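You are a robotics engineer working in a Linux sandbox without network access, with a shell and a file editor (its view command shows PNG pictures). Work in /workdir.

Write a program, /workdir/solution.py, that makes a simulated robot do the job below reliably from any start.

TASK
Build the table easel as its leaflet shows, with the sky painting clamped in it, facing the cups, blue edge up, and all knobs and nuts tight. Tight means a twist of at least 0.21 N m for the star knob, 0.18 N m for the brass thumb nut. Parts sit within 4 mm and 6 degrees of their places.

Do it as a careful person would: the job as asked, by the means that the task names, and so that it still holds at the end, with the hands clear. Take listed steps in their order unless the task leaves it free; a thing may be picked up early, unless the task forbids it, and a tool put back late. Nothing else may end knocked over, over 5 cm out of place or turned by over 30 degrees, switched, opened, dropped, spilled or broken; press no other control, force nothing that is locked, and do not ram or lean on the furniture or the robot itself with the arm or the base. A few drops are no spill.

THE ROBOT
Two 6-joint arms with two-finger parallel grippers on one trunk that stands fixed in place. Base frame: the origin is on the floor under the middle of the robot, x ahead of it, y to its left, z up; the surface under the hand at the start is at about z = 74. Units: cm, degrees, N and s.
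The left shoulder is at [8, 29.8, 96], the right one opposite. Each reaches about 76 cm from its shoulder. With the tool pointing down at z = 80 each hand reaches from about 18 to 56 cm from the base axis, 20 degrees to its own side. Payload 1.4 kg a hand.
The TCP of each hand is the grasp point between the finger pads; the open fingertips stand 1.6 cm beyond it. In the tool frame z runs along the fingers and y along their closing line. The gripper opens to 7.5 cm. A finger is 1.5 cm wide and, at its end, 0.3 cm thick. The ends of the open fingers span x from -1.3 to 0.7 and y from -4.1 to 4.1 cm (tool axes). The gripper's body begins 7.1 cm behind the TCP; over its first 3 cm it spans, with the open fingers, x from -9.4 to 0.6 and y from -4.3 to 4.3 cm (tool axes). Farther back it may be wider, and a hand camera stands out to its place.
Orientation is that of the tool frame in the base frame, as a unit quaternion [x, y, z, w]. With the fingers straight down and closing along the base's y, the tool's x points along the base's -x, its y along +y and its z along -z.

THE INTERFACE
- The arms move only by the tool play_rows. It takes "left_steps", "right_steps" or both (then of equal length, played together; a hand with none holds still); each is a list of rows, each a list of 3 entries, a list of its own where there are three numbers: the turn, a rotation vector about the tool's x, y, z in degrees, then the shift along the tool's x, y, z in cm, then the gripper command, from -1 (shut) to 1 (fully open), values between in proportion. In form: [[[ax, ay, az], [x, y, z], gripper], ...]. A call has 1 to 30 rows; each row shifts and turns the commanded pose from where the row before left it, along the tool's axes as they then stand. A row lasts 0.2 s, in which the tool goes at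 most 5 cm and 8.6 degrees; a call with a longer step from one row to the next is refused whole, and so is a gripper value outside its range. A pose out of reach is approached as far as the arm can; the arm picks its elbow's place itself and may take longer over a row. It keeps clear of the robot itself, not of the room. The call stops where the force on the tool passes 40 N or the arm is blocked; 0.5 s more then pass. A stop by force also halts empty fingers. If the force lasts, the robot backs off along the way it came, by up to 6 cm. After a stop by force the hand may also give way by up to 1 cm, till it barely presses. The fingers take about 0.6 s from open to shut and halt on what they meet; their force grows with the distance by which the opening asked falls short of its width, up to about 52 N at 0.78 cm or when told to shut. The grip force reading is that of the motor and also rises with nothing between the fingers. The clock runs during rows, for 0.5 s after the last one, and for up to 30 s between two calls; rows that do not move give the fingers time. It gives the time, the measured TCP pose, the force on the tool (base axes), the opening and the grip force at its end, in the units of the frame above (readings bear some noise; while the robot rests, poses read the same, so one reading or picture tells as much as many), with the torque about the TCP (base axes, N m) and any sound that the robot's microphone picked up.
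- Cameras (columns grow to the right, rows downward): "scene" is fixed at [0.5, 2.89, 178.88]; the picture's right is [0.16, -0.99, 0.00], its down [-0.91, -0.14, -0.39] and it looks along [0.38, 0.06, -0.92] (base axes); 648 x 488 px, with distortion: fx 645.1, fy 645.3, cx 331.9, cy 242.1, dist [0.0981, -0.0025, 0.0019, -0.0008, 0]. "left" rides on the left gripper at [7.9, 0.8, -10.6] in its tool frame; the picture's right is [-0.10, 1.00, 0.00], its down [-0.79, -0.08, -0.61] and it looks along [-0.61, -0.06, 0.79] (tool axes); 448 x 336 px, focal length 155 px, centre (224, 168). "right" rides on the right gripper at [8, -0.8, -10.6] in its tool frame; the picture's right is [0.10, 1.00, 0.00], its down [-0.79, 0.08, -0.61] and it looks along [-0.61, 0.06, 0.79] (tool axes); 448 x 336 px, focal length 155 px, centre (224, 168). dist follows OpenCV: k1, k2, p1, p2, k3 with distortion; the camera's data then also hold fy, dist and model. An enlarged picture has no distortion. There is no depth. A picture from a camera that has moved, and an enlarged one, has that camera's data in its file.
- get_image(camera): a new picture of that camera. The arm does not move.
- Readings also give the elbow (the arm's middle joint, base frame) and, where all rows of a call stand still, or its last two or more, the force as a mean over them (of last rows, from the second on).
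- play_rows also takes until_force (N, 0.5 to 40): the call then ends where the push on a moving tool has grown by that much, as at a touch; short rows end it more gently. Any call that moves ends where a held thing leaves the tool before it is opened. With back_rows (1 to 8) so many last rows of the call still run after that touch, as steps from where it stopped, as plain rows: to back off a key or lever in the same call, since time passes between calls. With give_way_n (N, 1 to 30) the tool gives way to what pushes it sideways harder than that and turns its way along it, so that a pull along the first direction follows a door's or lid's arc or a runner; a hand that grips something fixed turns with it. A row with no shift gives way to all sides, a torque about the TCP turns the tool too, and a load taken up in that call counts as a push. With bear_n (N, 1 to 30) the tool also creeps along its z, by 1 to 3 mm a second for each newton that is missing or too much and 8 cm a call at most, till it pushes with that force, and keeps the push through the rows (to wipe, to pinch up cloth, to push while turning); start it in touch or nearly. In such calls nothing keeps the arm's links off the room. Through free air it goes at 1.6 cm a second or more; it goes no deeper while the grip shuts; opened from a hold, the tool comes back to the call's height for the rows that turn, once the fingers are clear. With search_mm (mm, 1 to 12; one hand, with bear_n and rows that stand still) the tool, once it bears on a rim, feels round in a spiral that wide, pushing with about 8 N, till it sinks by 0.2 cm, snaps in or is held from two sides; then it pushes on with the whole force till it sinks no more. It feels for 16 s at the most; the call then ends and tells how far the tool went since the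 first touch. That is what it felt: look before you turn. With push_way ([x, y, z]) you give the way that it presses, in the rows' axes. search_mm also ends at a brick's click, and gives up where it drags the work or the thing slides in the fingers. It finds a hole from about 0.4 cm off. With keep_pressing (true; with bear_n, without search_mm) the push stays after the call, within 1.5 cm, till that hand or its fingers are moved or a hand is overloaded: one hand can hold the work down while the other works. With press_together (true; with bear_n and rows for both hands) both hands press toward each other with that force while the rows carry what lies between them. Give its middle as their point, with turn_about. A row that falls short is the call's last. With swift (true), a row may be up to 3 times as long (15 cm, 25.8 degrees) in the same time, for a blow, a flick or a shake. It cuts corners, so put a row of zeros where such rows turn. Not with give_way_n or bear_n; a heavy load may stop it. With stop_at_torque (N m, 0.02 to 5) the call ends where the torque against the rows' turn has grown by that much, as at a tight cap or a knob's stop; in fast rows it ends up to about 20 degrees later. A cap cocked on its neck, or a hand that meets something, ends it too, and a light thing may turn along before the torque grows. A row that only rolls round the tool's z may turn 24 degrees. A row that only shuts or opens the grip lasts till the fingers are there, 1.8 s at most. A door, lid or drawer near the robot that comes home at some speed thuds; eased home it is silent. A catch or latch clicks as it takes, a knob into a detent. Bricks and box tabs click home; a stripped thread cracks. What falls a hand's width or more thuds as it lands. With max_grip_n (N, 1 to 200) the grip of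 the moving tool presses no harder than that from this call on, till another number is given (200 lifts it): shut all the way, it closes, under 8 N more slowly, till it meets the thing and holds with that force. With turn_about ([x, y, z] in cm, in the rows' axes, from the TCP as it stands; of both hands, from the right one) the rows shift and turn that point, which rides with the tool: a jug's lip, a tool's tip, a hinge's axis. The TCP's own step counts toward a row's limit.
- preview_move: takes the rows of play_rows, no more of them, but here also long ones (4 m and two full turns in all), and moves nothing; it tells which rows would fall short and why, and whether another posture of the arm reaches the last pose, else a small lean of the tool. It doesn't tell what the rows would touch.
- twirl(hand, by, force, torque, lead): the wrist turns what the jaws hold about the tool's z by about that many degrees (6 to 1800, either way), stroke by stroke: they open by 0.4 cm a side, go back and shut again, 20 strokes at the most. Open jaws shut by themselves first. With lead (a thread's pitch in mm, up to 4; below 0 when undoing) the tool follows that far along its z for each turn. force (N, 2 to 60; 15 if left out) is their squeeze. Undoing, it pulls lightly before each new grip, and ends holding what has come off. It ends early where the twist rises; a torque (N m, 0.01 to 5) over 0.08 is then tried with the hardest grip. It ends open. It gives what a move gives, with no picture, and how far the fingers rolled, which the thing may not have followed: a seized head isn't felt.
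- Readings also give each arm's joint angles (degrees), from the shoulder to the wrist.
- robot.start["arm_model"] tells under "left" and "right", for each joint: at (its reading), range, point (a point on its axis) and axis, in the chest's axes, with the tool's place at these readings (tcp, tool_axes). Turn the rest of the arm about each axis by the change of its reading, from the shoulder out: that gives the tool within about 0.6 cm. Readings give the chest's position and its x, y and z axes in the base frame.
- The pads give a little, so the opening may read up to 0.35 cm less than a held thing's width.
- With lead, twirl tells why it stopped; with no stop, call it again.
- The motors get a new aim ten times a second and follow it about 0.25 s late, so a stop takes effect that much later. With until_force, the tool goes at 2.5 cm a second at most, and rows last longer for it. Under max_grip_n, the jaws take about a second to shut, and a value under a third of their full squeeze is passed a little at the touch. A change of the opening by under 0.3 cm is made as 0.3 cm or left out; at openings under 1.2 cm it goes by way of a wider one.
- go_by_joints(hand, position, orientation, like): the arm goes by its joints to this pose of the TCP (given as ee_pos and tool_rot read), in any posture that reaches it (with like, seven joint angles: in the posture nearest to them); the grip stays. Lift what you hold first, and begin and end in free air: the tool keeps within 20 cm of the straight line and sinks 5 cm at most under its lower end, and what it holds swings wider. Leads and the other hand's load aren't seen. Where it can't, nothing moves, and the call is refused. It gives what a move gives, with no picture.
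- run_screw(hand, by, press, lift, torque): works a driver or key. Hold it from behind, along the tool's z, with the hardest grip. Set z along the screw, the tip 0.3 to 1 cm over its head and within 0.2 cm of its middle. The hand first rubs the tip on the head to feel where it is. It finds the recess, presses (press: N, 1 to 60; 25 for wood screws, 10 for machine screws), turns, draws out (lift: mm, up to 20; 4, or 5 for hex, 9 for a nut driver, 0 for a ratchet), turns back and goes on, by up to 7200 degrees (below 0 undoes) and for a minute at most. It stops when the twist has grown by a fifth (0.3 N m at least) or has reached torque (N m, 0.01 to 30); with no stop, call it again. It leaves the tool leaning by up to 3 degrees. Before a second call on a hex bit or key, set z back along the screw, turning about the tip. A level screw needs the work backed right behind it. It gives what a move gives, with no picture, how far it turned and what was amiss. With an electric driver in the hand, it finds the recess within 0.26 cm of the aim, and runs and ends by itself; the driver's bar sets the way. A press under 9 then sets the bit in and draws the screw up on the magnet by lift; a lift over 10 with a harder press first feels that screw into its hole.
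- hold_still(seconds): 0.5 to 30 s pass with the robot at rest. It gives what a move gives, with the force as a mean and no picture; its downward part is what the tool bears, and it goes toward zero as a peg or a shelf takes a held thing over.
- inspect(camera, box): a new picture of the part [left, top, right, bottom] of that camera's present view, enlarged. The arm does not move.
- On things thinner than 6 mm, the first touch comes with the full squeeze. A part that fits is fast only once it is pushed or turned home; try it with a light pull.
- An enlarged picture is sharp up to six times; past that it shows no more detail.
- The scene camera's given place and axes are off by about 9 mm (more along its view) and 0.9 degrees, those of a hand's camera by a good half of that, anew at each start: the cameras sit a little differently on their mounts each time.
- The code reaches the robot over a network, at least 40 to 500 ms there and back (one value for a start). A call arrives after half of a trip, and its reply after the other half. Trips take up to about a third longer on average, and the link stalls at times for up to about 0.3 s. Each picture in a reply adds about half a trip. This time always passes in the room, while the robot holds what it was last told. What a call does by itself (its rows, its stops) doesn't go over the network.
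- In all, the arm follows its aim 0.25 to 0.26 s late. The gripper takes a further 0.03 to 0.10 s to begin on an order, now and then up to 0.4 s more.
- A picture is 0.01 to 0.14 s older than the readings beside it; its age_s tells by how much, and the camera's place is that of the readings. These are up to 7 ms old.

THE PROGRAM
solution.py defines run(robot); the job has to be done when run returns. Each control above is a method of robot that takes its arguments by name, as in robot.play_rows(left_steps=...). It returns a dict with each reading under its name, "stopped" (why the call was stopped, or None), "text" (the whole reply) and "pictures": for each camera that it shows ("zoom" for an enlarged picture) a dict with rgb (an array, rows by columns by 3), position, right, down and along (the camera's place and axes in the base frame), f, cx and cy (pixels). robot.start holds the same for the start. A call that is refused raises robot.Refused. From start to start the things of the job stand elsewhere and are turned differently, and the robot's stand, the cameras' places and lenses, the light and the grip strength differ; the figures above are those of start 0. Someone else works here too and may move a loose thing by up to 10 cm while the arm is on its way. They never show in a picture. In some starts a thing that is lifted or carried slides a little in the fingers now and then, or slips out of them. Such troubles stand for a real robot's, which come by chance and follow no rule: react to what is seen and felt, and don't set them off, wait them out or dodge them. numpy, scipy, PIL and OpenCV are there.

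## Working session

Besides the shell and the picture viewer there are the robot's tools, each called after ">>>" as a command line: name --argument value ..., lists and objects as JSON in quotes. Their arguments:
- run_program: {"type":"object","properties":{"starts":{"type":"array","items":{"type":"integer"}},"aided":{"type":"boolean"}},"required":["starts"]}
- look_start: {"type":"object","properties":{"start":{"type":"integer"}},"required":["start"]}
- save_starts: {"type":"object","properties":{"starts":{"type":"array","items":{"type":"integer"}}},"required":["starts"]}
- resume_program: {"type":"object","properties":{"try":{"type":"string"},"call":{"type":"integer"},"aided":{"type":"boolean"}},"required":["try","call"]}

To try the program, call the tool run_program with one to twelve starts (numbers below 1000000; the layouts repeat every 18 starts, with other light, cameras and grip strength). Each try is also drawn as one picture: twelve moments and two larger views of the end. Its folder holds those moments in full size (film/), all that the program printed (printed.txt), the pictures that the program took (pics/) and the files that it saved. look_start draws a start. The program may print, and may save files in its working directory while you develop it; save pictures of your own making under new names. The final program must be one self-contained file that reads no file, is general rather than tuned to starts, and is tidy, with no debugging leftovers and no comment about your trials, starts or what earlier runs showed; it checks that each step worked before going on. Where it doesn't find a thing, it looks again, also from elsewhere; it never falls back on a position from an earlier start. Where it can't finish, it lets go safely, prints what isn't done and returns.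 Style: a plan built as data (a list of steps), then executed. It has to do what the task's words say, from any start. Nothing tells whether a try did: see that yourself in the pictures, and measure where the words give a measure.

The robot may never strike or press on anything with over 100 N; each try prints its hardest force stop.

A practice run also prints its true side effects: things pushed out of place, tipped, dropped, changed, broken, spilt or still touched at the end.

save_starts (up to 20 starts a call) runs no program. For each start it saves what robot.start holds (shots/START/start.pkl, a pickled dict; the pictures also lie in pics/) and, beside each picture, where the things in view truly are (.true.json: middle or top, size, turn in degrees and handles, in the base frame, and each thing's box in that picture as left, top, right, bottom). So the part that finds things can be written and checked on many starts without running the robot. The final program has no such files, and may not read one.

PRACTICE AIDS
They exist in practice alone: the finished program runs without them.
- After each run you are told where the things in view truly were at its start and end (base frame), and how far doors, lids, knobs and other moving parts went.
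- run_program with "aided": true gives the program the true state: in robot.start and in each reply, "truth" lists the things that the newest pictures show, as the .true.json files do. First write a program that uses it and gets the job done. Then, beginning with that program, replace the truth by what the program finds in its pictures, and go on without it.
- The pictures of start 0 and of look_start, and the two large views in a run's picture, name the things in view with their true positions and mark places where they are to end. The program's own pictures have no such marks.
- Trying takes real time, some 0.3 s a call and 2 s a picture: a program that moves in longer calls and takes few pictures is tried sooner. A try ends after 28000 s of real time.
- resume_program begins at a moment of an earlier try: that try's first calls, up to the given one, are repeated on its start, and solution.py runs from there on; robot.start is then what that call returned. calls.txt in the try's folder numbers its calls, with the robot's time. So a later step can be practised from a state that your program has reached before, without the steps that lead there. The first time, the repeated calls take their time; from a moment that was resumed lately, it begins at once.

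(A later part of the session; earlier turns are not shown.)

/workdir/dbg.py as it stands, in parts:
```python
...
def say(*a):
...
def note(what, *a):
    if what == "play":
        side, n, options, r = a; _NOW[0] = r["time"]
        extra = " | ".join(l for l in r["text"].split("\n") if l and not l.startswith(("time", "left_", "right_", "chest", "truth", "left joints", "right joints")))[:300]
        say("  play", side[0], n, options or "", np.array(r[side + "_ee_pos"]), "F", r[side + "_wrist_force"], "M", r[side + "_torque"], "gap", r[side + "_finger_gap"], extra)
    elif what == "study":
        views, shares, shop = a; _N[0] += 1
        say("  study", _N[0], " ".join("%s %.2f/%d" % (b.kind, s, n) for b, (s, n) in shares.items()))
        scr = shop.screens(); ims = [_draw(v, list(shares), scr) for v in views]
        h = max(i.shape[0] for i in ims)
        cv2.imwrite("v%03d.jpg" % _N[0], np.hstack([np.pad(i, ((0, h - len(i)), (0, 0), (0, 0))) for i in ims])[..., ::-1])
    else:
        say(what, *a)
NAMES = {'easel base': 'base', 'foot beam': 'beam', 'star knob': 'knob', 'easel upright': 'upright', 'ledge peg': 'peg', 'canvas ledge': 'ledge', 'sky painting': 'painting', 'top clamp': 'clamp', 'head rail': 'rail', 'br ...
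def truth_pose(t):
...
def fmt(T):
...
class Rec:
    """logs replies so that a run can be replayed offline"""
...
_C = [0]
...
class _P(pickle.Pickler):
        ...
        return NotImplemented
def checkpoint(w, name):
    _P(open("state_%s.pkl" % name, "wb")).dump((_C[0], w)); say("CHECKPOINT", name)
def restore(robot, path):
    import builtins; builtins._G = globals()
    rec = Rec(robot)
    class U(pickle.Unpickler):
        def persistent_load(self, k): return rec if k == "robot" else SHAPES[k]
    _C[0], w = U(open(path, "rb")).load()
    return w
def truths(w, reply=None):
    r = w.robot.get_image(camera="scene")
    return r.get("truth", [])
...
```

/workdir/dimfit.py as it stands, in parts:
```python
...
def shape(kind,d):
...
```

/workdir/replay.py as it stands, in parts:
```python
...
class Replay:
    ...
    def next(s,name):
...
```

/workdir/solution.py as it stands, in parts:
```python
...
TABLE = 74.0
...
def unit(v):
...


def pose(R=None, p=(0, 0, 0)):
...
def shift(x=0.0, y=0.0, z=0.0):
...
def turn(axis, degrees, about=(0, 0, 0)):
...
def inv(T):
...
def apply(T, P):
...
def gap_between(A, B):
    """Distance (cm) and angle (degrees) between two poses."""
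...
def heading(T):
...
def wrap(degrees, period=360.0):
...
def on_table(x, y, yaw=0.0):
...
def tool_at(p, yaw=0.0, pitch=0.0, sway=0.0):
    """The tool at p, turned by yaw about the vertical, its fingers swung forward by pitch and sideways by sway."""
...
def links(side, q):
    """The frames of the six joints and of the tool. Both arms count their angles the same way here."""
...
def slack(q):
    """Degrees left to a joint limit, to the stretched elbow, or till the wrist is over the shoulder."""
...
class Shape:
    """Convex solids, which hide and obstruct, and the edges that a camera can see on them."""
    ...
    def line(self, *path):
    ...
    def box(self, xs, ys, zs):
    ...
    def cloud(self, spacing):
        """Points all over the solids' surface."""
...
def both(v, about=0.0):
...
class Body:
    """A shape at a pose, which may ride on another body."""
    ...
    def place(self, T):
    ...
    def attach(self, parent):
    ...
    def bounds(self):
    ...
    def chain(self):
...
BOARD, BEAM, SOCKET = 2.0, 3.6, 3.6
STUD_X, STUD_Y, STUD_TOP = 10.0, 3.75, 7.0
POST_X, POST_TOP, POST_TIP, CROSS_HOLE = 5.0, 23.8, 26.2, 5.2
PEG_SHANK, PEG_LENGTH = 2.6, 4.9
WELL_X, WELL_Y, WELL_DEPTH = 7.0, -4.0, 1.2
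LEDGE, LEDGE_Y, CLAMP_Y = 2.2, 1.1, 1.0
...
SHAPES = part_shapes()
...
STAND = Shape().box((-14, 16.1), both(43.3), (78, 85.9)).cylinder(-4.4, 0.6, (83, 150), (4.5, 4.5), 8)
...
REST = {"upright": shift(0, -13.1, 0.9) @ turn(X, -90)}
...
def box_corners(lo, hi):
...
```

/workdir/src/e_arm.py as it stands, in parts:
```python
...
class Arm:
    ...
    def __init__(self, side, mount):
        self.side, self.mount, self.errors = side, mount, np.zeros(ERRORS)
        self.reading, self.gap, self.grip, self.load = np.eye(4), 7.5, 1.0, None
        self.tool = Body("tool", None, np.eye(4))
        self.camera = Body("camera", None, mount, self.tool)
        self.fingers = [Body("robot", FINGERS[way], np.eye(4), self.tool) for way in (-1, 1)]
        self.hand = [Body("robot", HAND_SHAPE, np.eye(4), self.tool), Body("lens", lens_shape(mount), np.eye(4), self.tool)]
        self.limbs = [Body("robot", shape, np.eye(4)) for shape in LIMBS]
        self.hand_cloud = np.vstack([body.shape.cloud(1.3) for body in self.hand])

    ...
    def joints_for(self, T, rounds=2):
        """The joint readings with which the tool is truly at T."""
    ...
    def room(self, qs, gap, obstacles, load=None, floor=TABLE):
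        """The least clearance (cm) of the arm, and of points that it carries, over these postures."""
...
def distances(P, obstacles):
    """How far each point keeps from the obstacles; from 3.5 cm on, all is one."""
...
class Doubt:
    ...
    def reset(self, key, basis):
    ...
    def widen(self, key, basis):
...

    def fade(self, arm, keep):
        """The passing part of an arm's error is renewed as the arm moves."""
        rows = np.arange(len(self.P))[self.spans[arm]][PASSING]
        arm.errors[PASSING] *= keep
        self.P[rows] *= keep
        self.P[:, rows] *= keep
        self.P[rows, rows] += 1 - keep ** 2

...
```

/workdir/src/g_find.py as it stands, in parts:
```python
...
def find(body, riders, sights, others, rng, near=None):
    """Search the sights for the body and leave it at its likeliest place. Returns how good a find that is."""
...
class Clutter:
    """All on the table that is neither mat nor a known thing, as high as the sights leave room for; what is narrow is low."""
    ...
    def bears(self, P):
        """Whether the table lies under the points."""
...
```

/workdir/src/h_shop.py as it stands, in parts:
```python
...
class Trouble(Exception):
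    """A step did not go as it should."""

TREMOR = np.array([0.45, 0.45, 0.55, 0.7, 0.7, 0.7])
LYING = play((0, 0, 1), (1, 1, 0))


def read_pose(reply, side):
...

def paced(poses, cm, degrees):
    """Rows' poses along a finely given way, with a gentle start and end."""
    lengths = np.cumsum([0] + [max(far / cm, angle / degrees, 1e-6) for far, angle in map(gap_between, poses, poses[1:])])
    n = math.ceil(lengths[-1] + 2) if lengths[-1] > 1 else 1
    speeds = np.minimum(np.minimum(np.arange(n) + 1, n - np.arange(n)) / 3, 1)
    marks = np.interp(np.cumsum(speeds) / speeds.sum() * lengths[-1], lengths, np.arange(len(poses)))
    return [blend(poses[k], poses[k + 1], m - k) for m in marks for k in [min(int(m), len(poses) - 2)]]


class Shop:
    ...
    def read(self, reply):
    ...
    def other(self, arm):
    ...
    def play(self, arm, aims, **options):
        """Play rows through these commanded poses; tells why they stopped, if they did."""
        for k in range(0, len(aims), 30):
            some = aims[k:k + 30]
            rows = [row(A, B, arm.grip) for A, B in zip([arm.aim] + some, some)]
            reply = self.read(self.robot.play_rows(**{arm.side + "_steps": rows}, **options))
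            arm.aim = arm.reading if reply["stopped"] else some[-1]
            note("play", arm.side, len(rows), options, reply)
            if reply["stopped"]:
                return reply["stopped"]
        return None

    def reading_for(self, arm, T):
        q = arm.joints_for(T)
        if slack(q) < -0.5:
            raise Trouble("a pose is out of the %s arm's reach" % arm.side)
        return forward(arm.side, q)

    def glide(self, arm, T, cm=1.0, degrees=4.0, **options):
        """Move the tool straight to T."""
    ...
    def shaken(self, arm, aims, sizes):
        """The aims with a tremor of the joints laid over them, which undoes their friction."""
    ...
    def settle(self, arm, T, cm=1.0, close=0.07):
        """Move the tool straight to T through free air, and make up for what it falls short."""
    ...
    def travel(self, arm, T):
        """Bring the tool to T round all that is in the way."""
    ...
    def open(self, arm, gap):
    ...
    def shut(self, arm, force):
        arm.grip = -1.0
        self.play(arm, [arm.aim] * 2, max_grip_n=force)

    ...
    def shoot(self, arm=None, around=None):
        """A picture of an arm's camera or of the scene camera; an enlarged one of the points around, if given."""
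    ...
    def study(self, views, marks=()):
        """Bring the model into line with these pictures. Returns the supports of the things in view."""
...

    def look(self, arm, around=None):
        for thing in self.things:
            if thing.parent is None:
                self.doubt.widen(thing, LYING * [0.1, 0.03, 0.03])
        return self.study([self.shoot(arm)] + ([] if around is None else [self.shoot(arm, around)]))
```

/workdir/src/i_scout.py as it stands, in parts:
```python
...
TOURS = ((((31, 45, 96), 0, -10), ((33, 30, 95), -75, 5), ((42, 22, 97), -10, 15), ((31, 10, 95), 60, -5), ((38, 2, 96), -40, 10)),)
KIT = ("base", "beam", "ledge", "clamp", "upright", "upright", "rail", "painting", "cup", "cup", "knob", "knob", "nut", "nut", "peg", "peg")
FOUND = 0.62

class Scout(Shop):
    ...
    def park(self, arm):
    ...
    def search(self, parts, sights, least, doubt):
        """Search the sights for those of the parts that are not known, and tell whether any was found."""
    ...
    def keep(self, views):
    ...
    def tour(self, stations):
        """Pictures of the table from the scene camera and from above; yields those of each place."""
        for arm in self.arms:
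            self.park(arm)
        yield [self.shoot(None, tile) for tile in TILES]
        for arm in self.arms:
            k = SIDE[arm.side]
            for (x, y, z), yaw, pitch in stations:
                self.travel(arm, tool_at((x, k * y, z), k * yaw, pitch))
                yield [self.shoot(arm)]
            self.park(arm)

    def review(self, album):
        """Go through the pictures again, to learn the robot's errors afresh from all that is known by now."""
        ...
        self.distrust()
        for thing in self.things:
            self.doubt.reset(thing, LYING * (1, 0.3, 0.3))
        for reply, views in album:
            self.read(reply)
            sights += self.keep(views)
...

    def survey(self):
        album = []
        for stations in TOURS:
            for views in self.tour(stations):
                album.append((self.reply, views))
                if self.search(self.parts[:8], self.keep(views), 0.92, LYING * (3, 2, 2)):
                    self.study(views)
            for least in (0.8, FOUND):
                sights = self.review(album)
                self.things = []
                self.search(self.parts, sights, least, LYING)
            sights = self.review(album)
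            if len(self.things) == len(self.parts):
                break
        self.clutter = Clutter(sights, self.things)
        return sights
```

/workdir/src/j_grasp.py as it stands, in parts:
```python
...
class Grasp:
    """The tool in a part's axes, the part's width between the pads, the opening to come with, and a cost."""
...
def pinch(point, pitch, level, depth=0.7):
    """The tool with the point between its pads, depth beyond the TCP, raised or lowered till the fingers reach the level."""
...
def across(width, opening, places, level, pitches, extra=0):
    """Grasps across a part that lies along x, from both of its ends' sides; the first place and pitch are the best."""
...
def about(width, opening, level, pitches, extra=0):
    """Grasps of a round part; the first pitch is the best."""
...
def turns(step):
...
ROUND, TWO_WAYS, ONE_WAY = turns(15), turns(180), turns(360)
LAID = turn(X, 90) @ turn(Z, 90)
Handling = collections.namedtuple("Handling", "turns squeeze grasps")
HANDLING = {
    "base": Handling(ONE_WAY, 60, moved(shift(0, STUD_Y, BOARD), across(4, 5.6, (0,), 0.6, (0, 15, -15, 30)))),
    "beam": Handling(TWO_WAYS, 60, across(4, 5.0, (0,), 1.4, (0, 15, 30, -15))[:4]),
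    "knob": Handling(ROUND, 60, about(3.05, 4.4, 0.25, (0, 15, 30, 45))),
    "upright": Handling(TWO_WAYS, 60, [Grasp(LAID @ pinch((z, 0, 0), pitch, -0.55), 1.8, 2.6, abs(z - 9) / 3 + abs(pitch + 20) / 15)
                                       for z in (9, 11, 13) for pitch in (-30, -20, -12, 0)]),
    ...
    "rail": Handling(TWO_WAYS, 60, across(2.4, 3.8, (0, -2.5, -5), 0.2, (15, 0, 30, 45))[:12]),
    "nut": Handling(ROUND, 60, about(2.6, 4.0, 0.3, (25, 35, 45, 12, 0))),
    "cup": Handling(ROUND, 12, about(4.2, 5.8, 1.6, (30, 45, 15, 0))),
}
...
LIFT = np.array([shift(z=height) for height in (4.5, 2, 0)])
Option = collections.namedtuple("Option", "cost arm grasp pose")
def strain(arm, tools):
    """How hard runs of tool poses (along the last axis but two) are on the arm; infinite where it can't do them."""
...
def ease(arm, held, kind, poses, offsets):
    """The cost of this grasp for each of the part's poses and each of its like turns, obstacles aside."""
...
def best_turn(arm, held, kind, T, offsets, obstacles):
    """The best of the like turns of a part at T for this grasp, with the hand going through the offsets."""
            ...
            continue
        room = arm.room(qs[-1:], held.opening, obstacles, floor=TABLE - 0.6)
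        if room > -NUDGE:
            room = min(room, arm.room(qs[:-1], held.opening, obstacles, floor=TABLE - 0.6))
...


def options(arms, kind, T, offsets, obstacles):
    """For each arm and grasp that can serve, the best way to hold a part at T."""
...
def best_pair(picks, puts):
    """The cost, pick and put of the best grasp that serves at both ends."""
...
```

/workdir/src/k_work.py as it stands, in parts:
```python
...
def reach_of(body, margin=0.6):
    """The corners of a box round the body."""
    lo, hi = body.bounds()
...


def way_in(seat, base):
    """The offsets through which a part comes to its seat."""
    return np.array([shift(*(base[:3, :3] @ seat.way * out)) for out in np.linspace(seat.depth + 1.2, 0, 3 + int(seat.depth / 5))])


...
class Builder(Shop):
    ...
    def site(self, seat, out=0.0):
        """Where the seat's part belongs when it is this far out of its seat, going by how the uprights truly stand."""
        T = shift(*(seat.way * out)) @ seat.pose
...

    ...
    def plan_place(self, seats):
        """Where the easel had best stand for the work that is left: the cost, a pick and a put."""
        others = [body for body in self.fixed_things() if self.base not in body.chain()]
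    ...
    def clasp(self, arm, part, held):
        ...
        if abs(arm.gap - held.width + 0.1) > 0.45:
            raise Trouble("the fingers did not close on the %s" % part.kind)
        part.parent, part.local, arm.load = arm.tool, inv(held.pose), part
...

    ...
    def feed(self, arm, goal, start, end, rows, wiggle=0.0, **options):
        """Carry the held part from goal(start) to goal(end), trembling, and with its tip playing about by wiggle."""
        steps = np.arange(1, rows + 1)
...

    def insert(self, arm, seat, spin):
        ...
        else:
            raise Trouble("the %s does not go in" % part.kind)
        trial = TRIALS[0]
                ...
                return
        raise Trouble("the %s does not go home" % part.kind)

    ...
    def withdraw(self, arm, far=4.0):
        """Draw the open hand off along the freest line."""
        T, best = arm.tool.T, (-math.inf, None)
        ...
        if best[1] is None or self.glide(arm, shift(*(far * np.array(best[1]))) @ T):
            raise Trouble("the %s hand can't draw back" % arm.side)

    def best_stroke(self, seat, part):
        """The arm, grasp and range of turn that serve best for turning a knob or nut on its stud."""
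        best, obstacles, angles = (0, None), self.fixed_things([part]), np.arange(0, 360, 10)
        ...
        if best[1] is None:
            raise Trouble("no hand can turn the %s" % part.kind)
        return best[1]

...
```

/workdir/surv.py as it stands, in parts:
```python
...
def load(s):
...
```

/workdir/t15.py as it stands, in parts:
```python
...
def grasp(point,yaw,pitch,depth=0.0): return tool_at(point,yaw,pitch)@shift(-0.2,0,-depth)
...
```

```bash
cd /workdir; cp -r src bak/src_$(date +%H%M); python - <<'E'
p='/workdir/src/e_arm.py'; s=open(p).read()
s=s.replace('''    def fade(self, arm, keep):''','''    def widen_together(self, bases):
        """Widen the doubt of several bodies by steps that they take in common."""
        rows = [k for key in bases for k in range(len(self.P))[self.spans[key]]]
        steps = np.array([step for basis in bases.values() for step in basis])
        self.P[np.ix_(rows, rows)] += steps @ steps.T if rows else 0

    def fade(self, arm, keep):''')
s=s.replace("self.reading, self.gap, self.grip, self.load = np.eye(4), 7.5, 1.0, None","self.reading, self.aim, self.gap, self.grip = np.eye(4), np.eye(4), 7.5, 1.0\n        self.load, self.grasp = None, None")
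open(p,'w').write(s)

p='/workdir/src/h_shop.py'; s=open(p).read()
s=s.replace('''TREMOR = ''','''class Lost(Trouble):
    """A thing is not where it should be."""

    def __init__(self, body):
        super().__init__("the %s is not where it was" % body.kind)
        self.body = body


TREMOR = ''')
s=s.replace('''LYING = play((0, 0, 1), (1, 1, 0))
''','''LYING = play((0, 0, 1), (1, 1, 0))
IN_HAND = play((0.6, 1.5, 0.6), (0.15, 0.06, 0.15))
''')
s=s.replace('''def paced(''','''def pooled(shares, body):
    """The support of a body together with all that rides on it."""
    each = np.array([(0, 1)] + [share for thing, share in shares.items() if body in thing.chain()])
    return each[:, 0] @ each[:, 1] / each[:, 1].sum()


def paced(''')
s=s.replace('''            note("play", arm.side, len(rows), options, reply)
''','''            note("play", arm.side, len(rows), options, reply)
            if arm.load and arm.grip == -1 and arm.gap < arm.grasp.width - 0.8:
                raise Lost(self.disown(arm))
''')
s=s.replace('''    def reading_for(''','''    def disown(self, arm):
        """The load has left the fingers: it is taken to lie below them till it is found."""
        part, arm.load = arm.load, None
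        part.attach(None)
        part.local = shift(z=TABLE - part.bounds()[0][2]) @ part.local
        self.doubt.reset(part, LYING)
        return part

    def reading_for(''')
a=s.index('    def look(self')
s=s[:a]+'''    def look(self, arm, around=None, needed=None, whole=True):
        """Study the hand's view, and an enlarged part if given. The needed thing and the load are sought more widely."""
        for thing in self.things:
            if thing.parent is None:
                self.doubt.widen(thing, LYING * (0.1, 0.03, 0.03))
        views = ([self.shoot(arm)] if whole else []) + ([] if around is None else [self.shoot(arm, around)])
        shares = self.study(views)
        for body, doubt in ((needed, LYING * (5, 1.2, 1.2)), (arm.load, 4 * IN_HAND)):
            if body and pooled(shares, body) < 0.55:
                self.doubt.widen(body, doubt)
                shares = self.study(views)
        if needed and pooled(shares, needed) < 0.45:
            raise Lost(needed)
        return shares
'''
s=s.replace('''        self.play(arm, [arm.aim] * 2, max_grip_n=force)''','''        self.play(arm, [arm.aim], max_grip_n=force)''')
open(p,'w').write(s)

p='/workdir/src/i_scout.py'; s=open(p).read()
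a=s.index('TOURS = '); b=s.index('KIT = ')
s=s[:a]+'''TOURS = ((((31, 45, 96), 0, -10), ((33, 30, 95), -75, 5), ((42, 22, 97), -10, 15), ((31, 3, 95), 60, -10), ((38, 2, 96), -40, 10)),
         (((32, 38, 98), 60, 0), ((45, 38, 100), -30, 20), ((31, 16, 97), -80, -10), ((46, 8, 100), -15, 20), ((30, 20, 96), 0, -20)))
'''+s[b:]
s=s.replace('''            for (x, y, z), yaw, pitch in stations:
                self.travel(arm, tool_at((x, k * y, z), k * yaw, pitch))
                yield [self.shoot(arm)]
''','''            for (x, y, z), yaw, pitch in stations if arm.load is None else ():
                T = tool_at((x, k * y, z), k * yaw, pitch)
                q = arm.joints_for(T)
                if slack(q) > 1 and arm.room([q], arm.gap, self.obstacles(arm)) > 2.5:
                    self.travel(arm, T)
                    yield [self.shoot(arm)]
''')
s=s.replace('''            self.doubt.reset(thing, LYING * (1, 0.3, 0.3))
''','''            self.doubt.reset(thing, LYING * (1, 0.3, 0.3))
        self.doubt.widen_together({thing: play(0, (1, 1, 0)) for thing in self.things})
''')
a=s.index('    def survey(')
s=s[:a]+'''    def survey(self):
        """Find all the parts, and map what else is on the table."""
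        album = []
        for stations in TOURS:
            for views in self.tour(stations):
                album.append((self.reply, views))
                if self.search(self.parts[:8], self.keep(views), 0.92, LYING * (3, 2, 2)):
                    self.study(views)
            sights, self.things = self.review(album), []
            for least in (SURE, LIKELY):
                if self.search(self.parts, sights, least, LYING):
                    sights = self.review(album)
            if len(self.things) == len(self.parts):
                self.clutter = Clutter(sights, self.things)
                self.fixtures[1:] = [Body("clutter", self.clutter, np.eye(4))]
                return
        raise Trouble("not found: " + ", ".join(part.kind for part in self.parts if part not in self.things))

    def find_again(self, body):
        """Look for a thing that has been moved, from more and more places."""
        was, sights = body.local, []
        riders = [thing for thing in self.things if body in thing.chain()[1:]]
        others = [thing for thing in self.things if body not in thing.chain() and thing.chain()[-1].kind != "tool"]
        for stations, least in zip(TOURS, (SURE, LIKELY)):
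            for views in self.tour(stations):
                sights += self.keep(views)
                merit = find(body, riders, sights, others, self.rng, was)
                note("again", body.kind, round(float(merit), 2), fmt(body.T), fmt(was))
                if merit > least:
                    return self.doubt.reset(body, LYING * (1.5, 0.5, 0.5))
                body.local = was
        raise Trouble("the %s is nowhere to be seen" % body.kind)
'''
s=s.replace("FOUND = 0.62","SURE, LIKELY = 0.8, 0.62")
open(p,'w').write(s)

p='/workdir/src/j_grasp.py'; s=open(p).read()
s=s.replace('''"beam": Handling(TWO_WAYS, 60, across(4, 5.0, (0,), 1.4, (0, 15, 30, -15))[:4]),''','''"beam": Handling(TWO_WAYS, 60, across(4, 5.0, (0,), 1.4, (0, 15, 30, -15))[:4] + BY_SOCKET),''')
s=s.replace('''Handling = coll''','''BY_SOCKET = [Grasp(shift(x=k * 8.97) @ turn(Z, 90) @ shift(x=-0.25) @ pinch((0, 0, 0), pitch, BEAM - 0.85, 1.3), 6.07, 7.2, 6)
             for k in (-1, 1) for pitch in (-12, -20)]
Handling = coll''')
s=s.replace("about(4.2, 5.8, 1.6, (30, 45, 15, 0))","about(4.2, 5.8, 1.6, (30, 45, 15, 0, -15))").replace(", 60, ",", 200, ")
s=s.replace("about(3.05, 4.4, 0.25, (0, 15, 30, 45))","about(3.05, 4.4, 0.25, (0, 15, 30, 45, -15))").replace("about(2.6, 4.0, 0.3, (25, 35, 45, 12, 0))","about(2.6, 4.0, 0.3, (25, 35, 45, 12, 0, -15))")
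s=s.replace('''        room = arm.room(qs[-1:], held.opening, obstacles, floor=TABLE - 0.6)
''','''        room = arm.room(qs[-1:], held.opening, obstacles, floor=TABLE - 0.6)
''')
s+='''

TIPS = np.array([(0.68, 0, 1.55), (-0.35, 0, 1.4)])
TOUCHES = np.array([tool_at((0, 0, 0), yaw, pitch) @ turn(Z, roll) for yaw in range(-90, 91, 15)
                    for pitch in (-25, -12, 0, 20, 40, 52, 60, 70) for roll in (0, -60, 60, -90, 90)])


def best_touch(arms, points, normal, moves, part, obstacles):
    """The arm and tool pose for setting shut fingertips on one of these points of a part, and going through the moves."""
    tips = TIPS @ TOUCHES[:, :3, :3].transpose(0, 2, 1)
    tips = tips[np.arange(len(tips)), (tips @ normal).argmin(1)]
    tools = np.array([shift(*(point - tip)) @ R for point in points for R, tip in zip(TOUCHES, tips)])
    slants = np.degrees(np.arccos(np.clip(-tools[:, :3, 2] @ normal, -1, 1)))
    offsets = np.array([shift(*move) for move in moves])
    costs = np.array([strain(arm, offsets @ tools[:, None]) + np.where(slants < 66, slants / 15, np.inf) for arm in arms])
    for i, k in np.argwhere(np.isfinite(costs))[np.argsort(costs[np.isfinite(costs)])][:300]:
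        arm = arms[i]
        qs = np.array([arm.joints_for(offset @ tools[k], 1) for offset in offsets])
        if slack(qs).min() > 1.5 and arm.room(qs, 0, obstacles) > 0.2:
            if arm.room([arm.joints_for(shift(*(0.4 * normal)) @ tools[k])], 0, [part]) > 0:
                return arm, tools[k]
    return None, None
'''
open(p,'w').write(s)
E
git --version 2>/dev/null; mv src/k_work.py bak/k_work_old.py
cat > src/k_carry.py <<'E'


# ---------------------------------------------------------------- picking up, carrying and putting down

RELAY = 8.0
FIRM = Body("table", None, np.eye(4))
APRON = Shape().box(both(14), (-10, 8), (0, 30))


def reach_of(body, margin=0.6):
    """The corners of a box round the body."""
    lo, hi = body.bounds()
    return box_corners(lo - margin, hi + margin)


def close_up(part):
    """What to enlarge when looking at a part: nothing for a big one."""
    return reach_of(part) if np.ptp(part.shape.corners, axis=0).max() < 6 else None


def ghost(kind, T):
    """A part where it is yet to come."""
    return Body(kind, SHAPES[kind], T, FIRM)


class Carrier(Scout):
    """Moves the parts about on the table."""

    def engage(self, arm):
        self.park(self.other(arm))

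    def fixed_things(self, but=()):
        return [thing for thing in self.things if thing not in but and thing.chain()[-1].kind != "tool"] + self.fixtures

    def loose(self, kind):
        return [thing for thing in self.things if thing.kind == kind and thing.parent is None]

    def picks(self, part, obstacles):
        """The ways to take hold of a part, or the one way in which it is held."""
        for arm in self.arms:
            if arm.load is part:
                return {(arm, arm.grasp): Option(0.0, arm, arm.grasp, None)}
        return options(self.arms, part.kind, part.T, LIFT, [body for body in obstacles if part not in body.chain()])

    def free_spots(self, part, poses, obstacles, margin):
        """Which of the poses keep the part on the table and leave the margin between it and the obstacles."""
        P = ((poses[:, None, :3, :3] @ part.shape.cloud(2.0)[:, :, None])[..., 0] + poses[:, None, :3, 3]).reshape(-1, 3)
        return ((distances(P, obstacles) > margin) & self.clutter.bears(P)).reshape(len(poses), -1).all(1)

    def plan_relay(self, part, puts, now, then):
        """The cost, pick and put of a move on the table after which the part can be taken with a grasp of puts."""
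        now, then = ([body for body in bodies if body is not part] for bodies in (now, then))
        picks, best = self.picks(part, now), (math.inf, None, None)
        if not picks or not puts:
            return best
        yaws = range(0, 360 // len(HANDLING[part.kind].turns), 15)
        spots = np.array([on_table(x, y, yaw) @ REST[part.kind] for x in range(21, 58, 3) for y in range(-39, 52, 3) for yaw in yaws])
        ends = []
        for found in (picks, puts):
            keys = sorted(found, key=lambda key: found[key].cost + key[1].cost)
            keys = [key for arm in self.arms for key in [key for key in keys if key[0] is arm][:4]]
            ends.append((keys, np.array([found[key].cost + key[1].cost + ease(*key, part.kind, spots, LIFT[::2]).min(1) for key in keys])))
        costs = ends[0][1].min(0) + ends[1][1].min(0) + np.linalg.norm(spots[:, :3, 3] - part.T[:3, 3], axis=1) / 40
        order = np.argsort(costs)[:np.isfinite(costs).sum()]
        if len(order):
            order = order[self.free_spots(part, spots[order], now + then + [Body("room", APRON, self.base.T)], 2.2)]
        for k in order[:80]:
            if costs[k] > best[0] - 1:
                break
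            give, take = (keys[each[:, k].argmin()] for keys, each in ends)
            put = best_turn(*give, part.kind, spots[k], LIFT, now)
            cost = picks[give].cost + give[1].cost + put.cost + puts[take].cost + take[1].cost
            if cost < best[0]:
                best = min(best, (cost + best_turn(*take, part.kind, spots[k], LIFT, then).cost, picks[give], put), key=lambda item: item[0])
        return best

    def clasp(self, arm, part, held):
        self.shut(arm, HANDLING[part.kind].squeeze)
        if abs(arm.gap - held.width + 0.1) > 0.45:
            self.open(arm, held.opening)
            self.withdraw(arm)
            raise Trouble("the fingers did not close on the %s" % part.kind)
        part.parent, part.local, arm.load, arm.grasp = arm.tool, inv(held.pose), part, held
        self.doubt.reset(part, IN_HAND)

    def release(self, arm, parent, T, doubt):
        part = arm.load
        self.open(arm, min(arm.grasp.opening, arm.grasp.width + 1.3))
        arm.load, part.parent = None, parent
        part.place(T)
        self.doubt.reset(part, doubt)

    def withdraw(self, arm, far=4.0):
        """Draw the open hand off along the freest line."""
        T, best = arm.tool.T, (-math.inf, None)
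        for way in (Z, -T[:3, 2], unit(Z - T[:3, 2]), -unit(T[:3, 2] * (1, 1, 0))):
            qs = np.array([arm.joints_for(shift(*(way * d)) @ T, 1) for d in np.linspace(0, far, 5)[1:]])
            if slack(qs).min() > 0:
                rooms = [arm.room([q], arm.gap, self.obstacles(arm), floor=TABLE - 1) for q in qs]
                best = max(best, (min(rooms) + 0.2 * rooms[-1], tuple(way)))
        if best[1] is None or self.glide(arm, shift(*(far * np.array(best[1]))) @ T):
            raise Trouble("the %s hand can't draw back" % arm.side)

    def close_in(self, arm, goal, look, close, looks=2):
        """Bring the tool to the pose that goal() tells, till a look confirms it."""
        for _ in range(looks):
            self.settle(arm, goal(), close=close)
            look()
            far, angle = gap_between(arm.tool.T, goal())
            note("align", fmt(inv(goal()) @ arm.tool.T))
            if far < close and angle < 6 * close:
                return
        self.settle(arm, goal(), close=close)

    def pick(self, part, option):
        arm, held = option.arm, option.grasp
        if arm.load is part:
            return
        G = inv(part.T) @ option.pose @ held.pose
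        self.engage(arm)
        self.open(arm, held.opening)
        planned = part.T
        self.travel(arm, LIFT[0] @ part.T @ G)
        self.look(arm, close_up(part), part)
        if gap_between(planned, part.T)[0] > 1.2:
            raise Trouble("the %s has been shifted" % part.kind)
        above = np.clip(part.bounds()[1][2] + 0.4 - apply(part.T @ G, TIPS)[:, 2].min(), 1.4, 3.0)
        self.close_in(arm, lambda: shift(z=above) @ part.T @ G, lambda: self.look(arm, close_up(part), part), 0.18, 1)
        self.settle(arm, part.T @ G, 0.6, 0.12)
        overhung = STAND.corners[:, 0].max() + 0.7 - part.bounds()[0][0]
        self.clasp(arm, part, held)
        if overhung > 0:
            self.glide(arm, shift(overhung, 0, 0.4) @ arm.tool.T, 0.5)
        self.glide(arm, LIFT[0] @ arm.tool.T)
        self.look(arm, close_up(part))
        note("lifted", fmt(held.pose @ part.local))

    def feed(self, arm, goal, start, end, rows, wiggle=0.0, **options):
        """Carry the held part from goal(start) to goal(end), trembling, and with its tip playing about by wiggle."""
        steps = np.arange(1, rows + 1)
        sizes = np.minimum(1, np.minimum(steps, rows - steps) / 3)
        asides = wiggle * sizes[:, None] * np.c_[np.sin(steps * np.pi / 3), 0.6 * np.sin(steps * np.pi / 7)]
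        aims = [self.reading_for(arm, goal(start + (end - start) * min(1, k / (rows - 2)), aside) @ inv(arm.load.local))
                for k, aside in zip(steps, asides)]
        return self.play(arm, self.shaken(arm, aims, 0.8 * sizes), **options)

    def put_down(self, arm, T):
        part = arm.load
        self.travel(arm, LIFT[0] @ T @ inv(part.local))
        self.doubt.widen(part, IN_HAND)
        self.close_in(arm, lambda: shift(z=1.0) @ T @ inv(part.local), lambda: self.look(arm, close_up(part)), 0.25)
        self.feed(arm, lambda height, aside: shift(z=height) @ T, 1.0, -0.15, 8)
        self.release(arm, None, T, LYING * (1.5, 0.3, 0.3))
        self.withdraw(arm)
        self.look(arm, close_up(part), part)

    def shift_part(self, part, pick, put):
        note("shift", part.kind, pick.arm.side, HANDLING[part.kind].grasps.index(pick.grasp), fmt(put.pose))
        self.pick(part, pick)
        self.put_down(pick.arm, put.pose)

    def touch(self, part, points, normal, moves, obstacles):
        """Set shut fingertips on one of these points of a part (in its own axes), and move them by the steps given."""
        ways = [3 * normal] + moves + [moves[-1] + 2 * normal]
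        arm, T = best_touch(self.arms, apply(part.T, points), normal, ways, part, [body for body in obstacles if body is not part])
        if arm is None:
            raise Trouble("no finger can get at the %s" % part.kind)
        note("touch", part.kind, arm.side, fmt(T), np.round(moves, 1).tolist())
        G, root = inv(part.T) @ T, part.chain()[-1]
        self.engage(arm)
        self.open(arm, 0.0)
        self.travel(arm, shift(*ways[0]) @ T)
        self.look(arm, close_up(part), root)
        self.close_in(arm, lambda: shift(*(0.8 * normal)) @ part.T @ G, lambda: self.look(arm, close_up(part), root), 0.15, 1)
        T = part.T @ G
        for move in moves:
            self.glide(arm, shift(*move) @ T, 0.3)
        self.glide(arm, shift(*(3 * normal)) @ arm.tool.T)
        return arm

    def drag(self, part):
        """Draw a part that no grasp can reach over the table, by a fingertip on its top, to where one can."""
        others = self.fixed_things([part])
        shoulder = min((links(arm.side, arm.q)[0][:3, 3] for arm in self.arms), key=lambda p: np.linalg.norm(p - part.T[:3, 3]))
        inward = heading(pose(np.c_[shoulder - part.T[:3, 3], Y, Z])) if part.T[0, 3] > 40 else 0.0
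        for far, aside in itertools.product((3, 4, 5, 6.5, 8), (0, 25, -25, 50, -50)):
            move = far * turn(Z, inward + aside)[:3, 0]
            way = np.array([shift(*(move * s)) @ part.T for s in (0.4, 0.7, 1.0)])
            if self.free_spots(part, way, [body for body in others if body is not self.fixtures[0]], 0.4).all() and any(
                    option.cost < 12 for option in options(self.arms, part.kind, shift(*(-0.15 * move)) @ way[-1], LIFT, others).values()):
                top = apply(inv(part.T @ inv(REST[part.kind]) @ REST[part.kind]), [np.r_[apply(part.T @ inv(REST[part.kind]), (0, 0, 0))[:2], part.bounds()[1][2]]])
                arm = self.touch(part, top, Z, [-0.35 * Z, move - 0.35 * Z], others)
                part.local = way[-1]
                self.doubt.reset(part, LYING * (6, 0.8, 0.8))
                return self.look(arm, close_up(part), part)
        raise Trouble("no hand can get at the %s" % part.kind)
E
cat > src/l_build.py <<'E'


# ---------------------------------------------------------------- putting the easel together

# A seat: the part's pose in the base's axes, the way out, how far out the part first meets its mate, how far it is
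# pushed at the first try, how far out it stays till it is screwed down, and the uprights that it hangs on.
Seat = collections.namedtuple("Seat", "kind pose way depth bite rest posts")
FOOT = BOARD + BEAM - SOCKET
PEG_Z = FOOT + CROSS_HOLE
LEDGE_Z = PEG_Z + 0.7
CANVAS_Z = LEDGE_Z + LEDGE
CLAMP_Z = CANVAS_Z + 12.3
RAIL_Z = FOOT + POST_TOP
TIP_Z = FOOT + POST_TIP
SEATS = {"foot beam": Seat("beam", shift(0, STUD_Y, BOARD), Z, STUD_TOP - BOARD, 0.8, 0, ()),
         "ledge": Seat("ledge", shift(0, STUD_Y - LEDGE_Y, LEDGE_Z), Z, TIP_Z - LEDGE_Z, 3.6, 0, (-1, 1)),
         "painting": Seat("painting", shift(0, STUD_Y - 1.85, CANVAS_Z), Z, 1.8, 0.8, 0, (-1, 1)),
         "top clamp": Seat("clamp", shift(0, STUD_Y - CLAMP_Y, CLAMP_Z), Z, TIP_Z - CLAMP_Z, 4.0, 0, (-1, 1)),
         "head rail": Seat("rail", shift(0, STUD_Y, RAIL_Z), Z, TIP_Z - RAIL_Z, 0.8, 0, (-1, 1))}
for hand, sign in (("left", -1), ("right", 1)):
    SEATS |= {hand + " knob": Seat("knob", shift(sign * STUD_X, STUD_Y, BOARD + BEAM), Z, STUD_TOP - BOARD - BEAM, 0.95, 0.75, ()),
              hand + " upright": Seat("upright", shift(sign * POST_X, STUD_Y, FOOT), Z, SOCKET, 0.8, 0, ()),
              hand + " peg": Seat("peg", shift(sign * POST_X, STUD_Y + PEG_SHANK - 0.9, PEG_Z) @ turn(X, 90), -Y, PEG_SHANK, 0.8, 0, (sign,)),
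              hand + " nut": Seat("nut", shift(sign * POST_X, STUD_Y, RAIL_Z + 1.2), Z, TIP_Z - RAIL_Z - 1.2, 0.6, 0.6, (sign,)),
              hand + " cup": Seat("cup", shift(sign * WELL_X, WELL_Y, BOARD - WELL_DEPTH), Z, WELL_DEPTH, 0.8, 0, ())}
TRIALS = np.array([(0, 0), (0, 0)] + [(r * math.cos(a), r * math.sin(a)) for r, first in ((0.11, 0), (0.2, 30))
                                      for a in np.radians(first + np.array([270, 90, 330, 150, 210, 30]))])
MOUTH = {"knob": 3.0, "nut": 2.5, "peg": 2.5, "upright": 3.0, "cup": 3.5}
SWAYING = ("upright", "peg", "ledge", "painting", "clamp", "rail", "nut")


def way_in(seat, base):
    """The offsets through which a part comes to its seat."""
    return np.array([shift(*(base[:3, :3] @ seat.way * out)) for out in np.linspace(seat.depth + 1.2, seat.rest, 3 + int(seat.depth / 5))])


class Builder(Carrier):
    """Sets the parts into their seats."""

    def __init__(self, robot):
        super().__init__(robot)
        self.posts, self.seated = {}, {}

    def site(self, seat, out=0.0):
        """Where the seat's part belongs when it is this far out of its seat, going by how the uprights truly stand."""
        T = shift(*(seat.way * out)) @ seat.pose
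        height = min(T[2, 3] - FOOT, POST_TIP)
        posts = [(k, self.posts[k]) for k in seat.posts if k in self.posts]
        if posts:
            off = np.array([apply(post.local, (0, 0, height)) - (k * POST_X, STUD_Y, FOOT + height) for k, post in posts])
            yaw = math.degrees((off[1, 1] - off[0, 1]) / (2 * POST_X)) if len(off) == 2 else wrap(heading(posts[0][1].local), 180)
            T = shift(*off.mean(0)) @ turn(Z, yaw, (np.mean(seat.posts) * POST_X, STUD_Y, 0)) @ T
        return self.base.T @ T

    def out_of(self, seat, part):
        return float((inv(self.base.T)[:3, :3] @ (part.T - self.site(seat))[:3, 3]) @ seat.way)

    def puts(self, seat, obstacles):
        return options(self.arms, seat.kind, self.site(seat), way_in(seat, self.base.T), obstacles)

    def jolt(self, size=1.0):
        """The easel may have slid, and its uprights swayed with all that they bear, under a touch."""
        self.doubt.widen(self.base, size * LYING * (1.5, 0.4, 0.4))
        sway, size = {}, min(size, 1)
        for thing in self.seated.values():
            if thing.kind in SWAYING:
                height, post = thing.local[2, 3] - FOOT, thing.kind == "upright"
                sway[thing] = size * math.radians(0.7) * np.array([(1, 0), (0, post), (0, 0), (0, height), (-height, 0), (0, 0)])
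                own = play((0.5, 0.5, 0.3)) * (0.3 if "top clamp" in self.seated else 1) if post else play((0.6, 0.3, 0.2), 0.03)
                self.doubt.widen(thing, size * own)
        self.doubt.widen_together(sway)

    # -- making room

    def plan_place(self, seats):
        """Where the easel had best stand for the work that is left: the cost, a pick and a put."""
        others = [body for body in self.fixed_things() if self.base not in body.chain()]
        parts = {kind: iter(self.loose(kind)) for kind in HANDLING}
        jobs = [(seat, self.picks(next(parts[seat.kind]), others)) for seat in seats]
        here, picks = self.base.T, self.picks(self.base, others)
        spots = np.array([on_table(x, y, yaw) for x in range(32, 47, 2) for y in range(-8, 27, 2) for yaw in range(-130, -49, 10)])
        spots = np.r_[[here], spots[self.free_spots(self.base, spots, others, 1.5)]]
        totals = 2 * np.min([np.full(len(spots), np.inf)] + [ease(*key, "base", spots, LIFT)[:, 0] for key in picks], 0) + 5
        totals[0] = 0

        def fetching(seat, key, found):
            return key[1].cost + (min(found[key].cost, RELAY) if key in found else RELAY + 20 * (seat.kind == "painting"))

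        for seat, found in jobs:
            runs = np.array([shift(*(seat.way * out)) @ seat.pose for out in (seat.depth + 1.2, 0)])
            totals += np.minimum(40, np.min([fetching(seat, (arm, held), found) + strain(
                arm, spots[:, None, None] @ runs @ HANDLING[seat.kind].turns[::2, None] @ held.pose).min(1)
                for arm in self.arms for held in HANDLING[seat.kind].grasps], 0))
        best = (math.inf, None, None)
        for _ in range(12):
            k = totals.argmin()
            if totals[k] > best[0] - 3:
                break
            cost, pick, put = best_pair(picks, options(self.arms, "base", spots[k], LIFT, others)) if k else (0, None, None)
            cost += 5 * (k > 0)
            ghosts = [ghost(thing.kind, spots[k] @ inv(here) @ thing.T) for thing in self.things if self.base in thing.chain()]
            each = []
            for seat, found in jobs:
                if cost < best[0]:
                    puts = options(self.arms, seat.kind, spots[k] @ seat.pose, way_in(seat, spots[k]), others + ghosts)
                    each.append(min([40] + [put.cost + fetching(seat, key, found) for key, put in puts.items()]))
                    cost += each[-1]
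                    ghosts.append(ghost(seat.kind, spots[k] @ seat.pose))
            note("place", fmt(spots[k]), round(totals[k], 1), round(cost, 1), np.round(each, 1))
            best = min(best, (cost, pick, put), key=lambda item: item[0])
            totals[np.r_[k == 0, np.abs(spots[1:] - spots[k])[:, :2].max(1) @ (10, 0, 0, 1) < 3]] = np.inf
        return best

    def face_easel(self, names):
        """Stand the easel where the hands can get at these seats."""
        _, pick, put = self.plan_place([SEATS[name] for name in names])
        if pick:
            self.shift_part(self.base, pick, put)

    def lay_ready(self, names):
        """Lay out afresh those parts that could not go straight from where they lie into these seats."""
        parts, ghosts, used = {kind: iter(self.loose(kind)) for kind in HANDLING}, [], []
        for seat in (SEATS[name] for name in names):
            part = next(parts[seat.kind])
            then = self.fixed_things(used + [part]) + ghosts
            puts = self.puts(seat, then)
            direct = best_pair(self.picks(part, then), puts)[0]
            if direct > RELAY + 2 and seat.kind != "painting":
                cost, pick, put = self.plan_relay(part, puts, self.fixed_things(), then)
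                note("relay", seat.kind, round(direct, 1), round(cost, 1))
                if cost + 5 < direct:
                    self.shift_part(part, pick, put)
            ghosts.append(ghost(seat.kind, self.site(seat)))
            used.append(part)

    def fetch(self, seat):
        """Take hold of a part in a way that will serve at the seat; returns the hold that it is to have there."""
        for _ in range(4):
            parts = [arm.load for arm in self.arms if arm.load] or self.loose(seat.kind)
            now, puts = self.fixed_things(), {part: self.puts(seat, self.fixed_things([part])) for part in parts}
            cost, pick, put, part = min((best_pair(self.picks(part, now), puts[part]) + (part,) for part in parts), key=lambda item: item[0])
            if pick:
                note("choose", seat.kind, round(cost, 1), pick.arm.side, HANDLING[seat.kind].grasps.index(pick.grasp))
                self.pick(part, pick)
                return put
            if not any(puts.values()) or seat.kind == "painting":
                break
            _, pick, put, part = min((self.plan_relay(part, puts[part], now, now) + (part,) for part in parts), key=lambda item: item[0])
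            if pick:
                self.shift_part(part, pick, put)
            elif part.parent is None:
                self.drag(part)
        raise Trouble("no hand can bring the %s to its seat" % seat.kind)

    # -- fitting

    def insert(self, arm, seat, spin):
        """Bring the held part to its seat, find the way in and push it home."""
        part, level = arm.load, seat.kind == "peg"

        def goal(out, aside=(0, 0)):
            return self.site(seat, out) @ shift(*(trial + aside)) @ spin

        def look(jolt=0.0):
            self.jolt(jolt)
            mouth = self.site(seat, seat.depth)[:3, 3]
            self.look(arm, box_corners(mouth - MOUTH[seat.kind], mouth + MOUTH[seat.kind]) if seat.kind in MOUTH else None, self.base)
            note("seen", round(self.out_of(seat, part), 2), fmt(inv(goal(0)) @ part.T), fmt(self.base.T))
            return self.out_of(seat, part)

        def back_out(far):
            out = self.out_of(seat, part)
            self.glide(arm, shift(*(self.base.T[:3, :3] @ seat.way * max(0, seat.depth + far - out))) @ arm.tool.T, 0.6)

        trial, inside = TRIALS[0], seat.depth - seat.bite
        self.travel(arm, goal(seat.depth + 1.2) @ inv(part.local))
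        self.doubt.widen(part, IN_HAND)
        look(0.3)
        try:
            if gap_between(part.T, goal(seat.depth + 1.2))[0] > 0.6:
                self.close_in(arm, lambda: goal(seat.depth + 1.2) @ inv(part.local), look, 0.3, 1)
            for trial in TRIALS:
                self.close_in(arm, lambda: goal(seat.depth + 0.35) @ inv(part.local), look, 0.1)
                self.feed(arm, goal, seat.depth + 0.35, inside, 30 if level else 10 + int(3 * seat.bite), 0.25 * level)
                note("entry", trial, inside, self.out_of(seat, part), fmt(inv(goal(0)) @ part.T))
                entered = max(inside, seat.rest) + (0.45 if level else 0.3)
                if self.out_of(seat, part) > entered - 0.1 and not seat.posts:
                    way = -inv(arm.tool.T)[:3, :3] @ self.base.T[:3, :3] @ seat.way
                    self.play(arm, [arm.aim] * 3, bear_n=5, search_mm=4, push_way=way.round(3).tolist())
                    arm.aim = arm.reading
                    note("felt", self.out_of(seat, part), fmt(inv(goal(0)) @ part.T))
                out = look(1.0)
                if out < entered:
                    break
                back_out(0.6)
            else:
                raise Trouble("the %s does not go in" % part.kind)
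            trial = TRIALS[0]
            for _ in range(10):
                if out < seat.rest + 0.2:
                    return
                stop = out - (1.3 if level else 5)
                stop = stop if stop > seat.rest + 0.4 else seat.rest - 0.2
                if level:
                    stopped = self.feed(arm, goal, out, stop, 30, 0.2)
                else:
                    arm.aim = arm.reading
                    stopped = self.feed(arm, goal, out, stop, 6 + int(3 * (out - stop)), until_force=12)
                note("down", stopped and stopped[:40], self.out_of(seat, part), fmt(inv(goal(0)) @ part.T))
                out = look(0.5)
                if stop < seat.rest and out < seat.rest + {"peg": 0.2, "clamp": 0.95}.get(seat.kind, 0.35):
                    return
            raise Trouble("the %s does not go home" % part.kind)
        except Trouble:
            if arm.load:
                back_out(1.5)
            raise

    def mount(self, name):
        """Fetch a part and leave it in the named seat."""
        seat = SEATS[name]
        if name not in self.seated:
            put = self.fetch(seat)
            arm, part, spin = put.arm, put.arm.load, HANDLING[seat.kind].turns[0]
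            spin = min(HANDLING[seat.kind].turns, key=lambda T: gap_between(self.site(seat) @ T, put.pose)[1])
            self.insert(arm, seat, spin)
            doubt = play(1, (0.03, 0.03, 0.1)) if seat.kind == "upright" else play((1.2, 0.5, 0.5), (0.08, 0.08, 0.2))
            self.release(arm, self.base, self.site(seat, self.out_of(seat, part)) @ spin, doubt)
            self.jolt(0.5)
            self.seated[name] = part
            if seat.kind == "upright":
                self.posts[np.sign(seat.pose[0, 3])] = part
            self.withdraw(arm)
            shares = self.look(arm, close_up(part), self.base)
            note("seated", name, fmt(inv(self.site(seat) @ spin) @ part.T), shares.get(part), truths(self, seat.kind))
        self.snug(seat, self.seated[name])

    def snug(self, seat, part):
        """See that a part which has been let go sits at the bottom of its seat, and coax it there if it doesn't."""
        for trial in range(6):
            out = self.out_of(seat, part)
            if out < seat.rest + 0.27:
                return
            if seat.kind == "clamp" and trial % 3 != 2:
                painting, front = self.seated["painting"], -self.base.T[:3, 1]
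                points = [(x, -0.9, z) for z in (9.5, 8) for x in (0, -4, 4)]
                arm = self.touch(painting, points, front, [-(0.9 + 0.15 * trial) * front], self.fixed_things())
            else:
                top = {"peg": [(0, 0, PEG_LENGTH)], "upright": [(0, 0, POST_TIP)], "cup": [(x, 0, 3.4) for x in both(2.1)],
                       "ledge": [(x, -2.3, 3.97) for x in (0, -3, 3)], "clamp": [(0, CLAMP_Y, 2.3)]}
                way = self.base.T[:3, :3] @ seat.way
                points = top.get(seat.kind, [(0, 0, part.shape.corners[:, 2].max())])
                arm = self.touch(part, points, way, [-(out - seat.rest + 0.15) * way], self.fixed_things())
            self.doubt.widen(part, 0.3 * np.r_[0, 0, 0, seat.way][:, None])
            self.jolt()
            self.look(arm, close_up(part), self.base)
            note("snug", round(self.out_of(seat, part), 2), truths(self, seat.kind))
        raise Trouble("the %s does not sit in its place" % part.kind)

    # -- screwing down

    def best_stroke(self, seat, part):
        """The arm, grasp and range of turn that serve best for turning a knob or nut on its stud."""
        best, obstacles, angles = (0, None), self.fixed_things([part]), np.arange(0, 360, 10)
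        for arm, held in itertools.product(self.arms, HANDLING[part.kind].grasps):
            tools = np.array([[self.site(seat, out) @ turn(Z, angle) @ held.pose for out in (2.5, 0.1)] for angle in angles])
            free = np.isfinite(strain(arm, tools))
            for k in np.flatnonzero(free):
                qs = np.array([arm.joints_for(T, 1) for T in tools[k]])
                free[k] = np.all(slack(qs) > (2, 7)) and arm.room(qs, held.opening, obstacles) > 0.1
            for first in range(len(angles)):
                n = len(list(itertools.takewhile(bool, np.roll(free, -first))))
                span = min(10 * (n - 1), 170)
                worth = span / (1 + 0.15 * held.cost) + n / 10
                if span >= 30 and worth > best[0]:
                    middle = angles[first] + 5 * (n - 1)
                    best = (worth, (arm, held, middle + span / 2, middle - span / 2))
        if best[1] is None:
            raise Trouble("no hand can turn the %s" % part.kind)
        return best[1]

    def swing(self, arm, seat, G, outs, angles, degrees, **options):
        """Swing the tool, which is at G in a part's axes, about the seat's stud; tells whether it was stopped."""
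        steps = np.linspace(0, 1, 2 + int(abs(angles[1] - angles[0]) / 10))
        aims = [self.reading_for(arm, self.site(seat, np.interp(s, (0, 0.15, 1), outs)) @ turn(Z, np.interp(s, (0, 1), angles)) @ G)
                for s in steps]
        return self.play(arm, paced([arm.aim] + aims, 3.0, degrees), swift=degrees > 8, **options)

    def tighten(self, name):
        """Screw a knob or nut down, stroke by stroke, till the twist has stopped the hand twice running."""
        seat, part = SEATS[name], self.seated[name]
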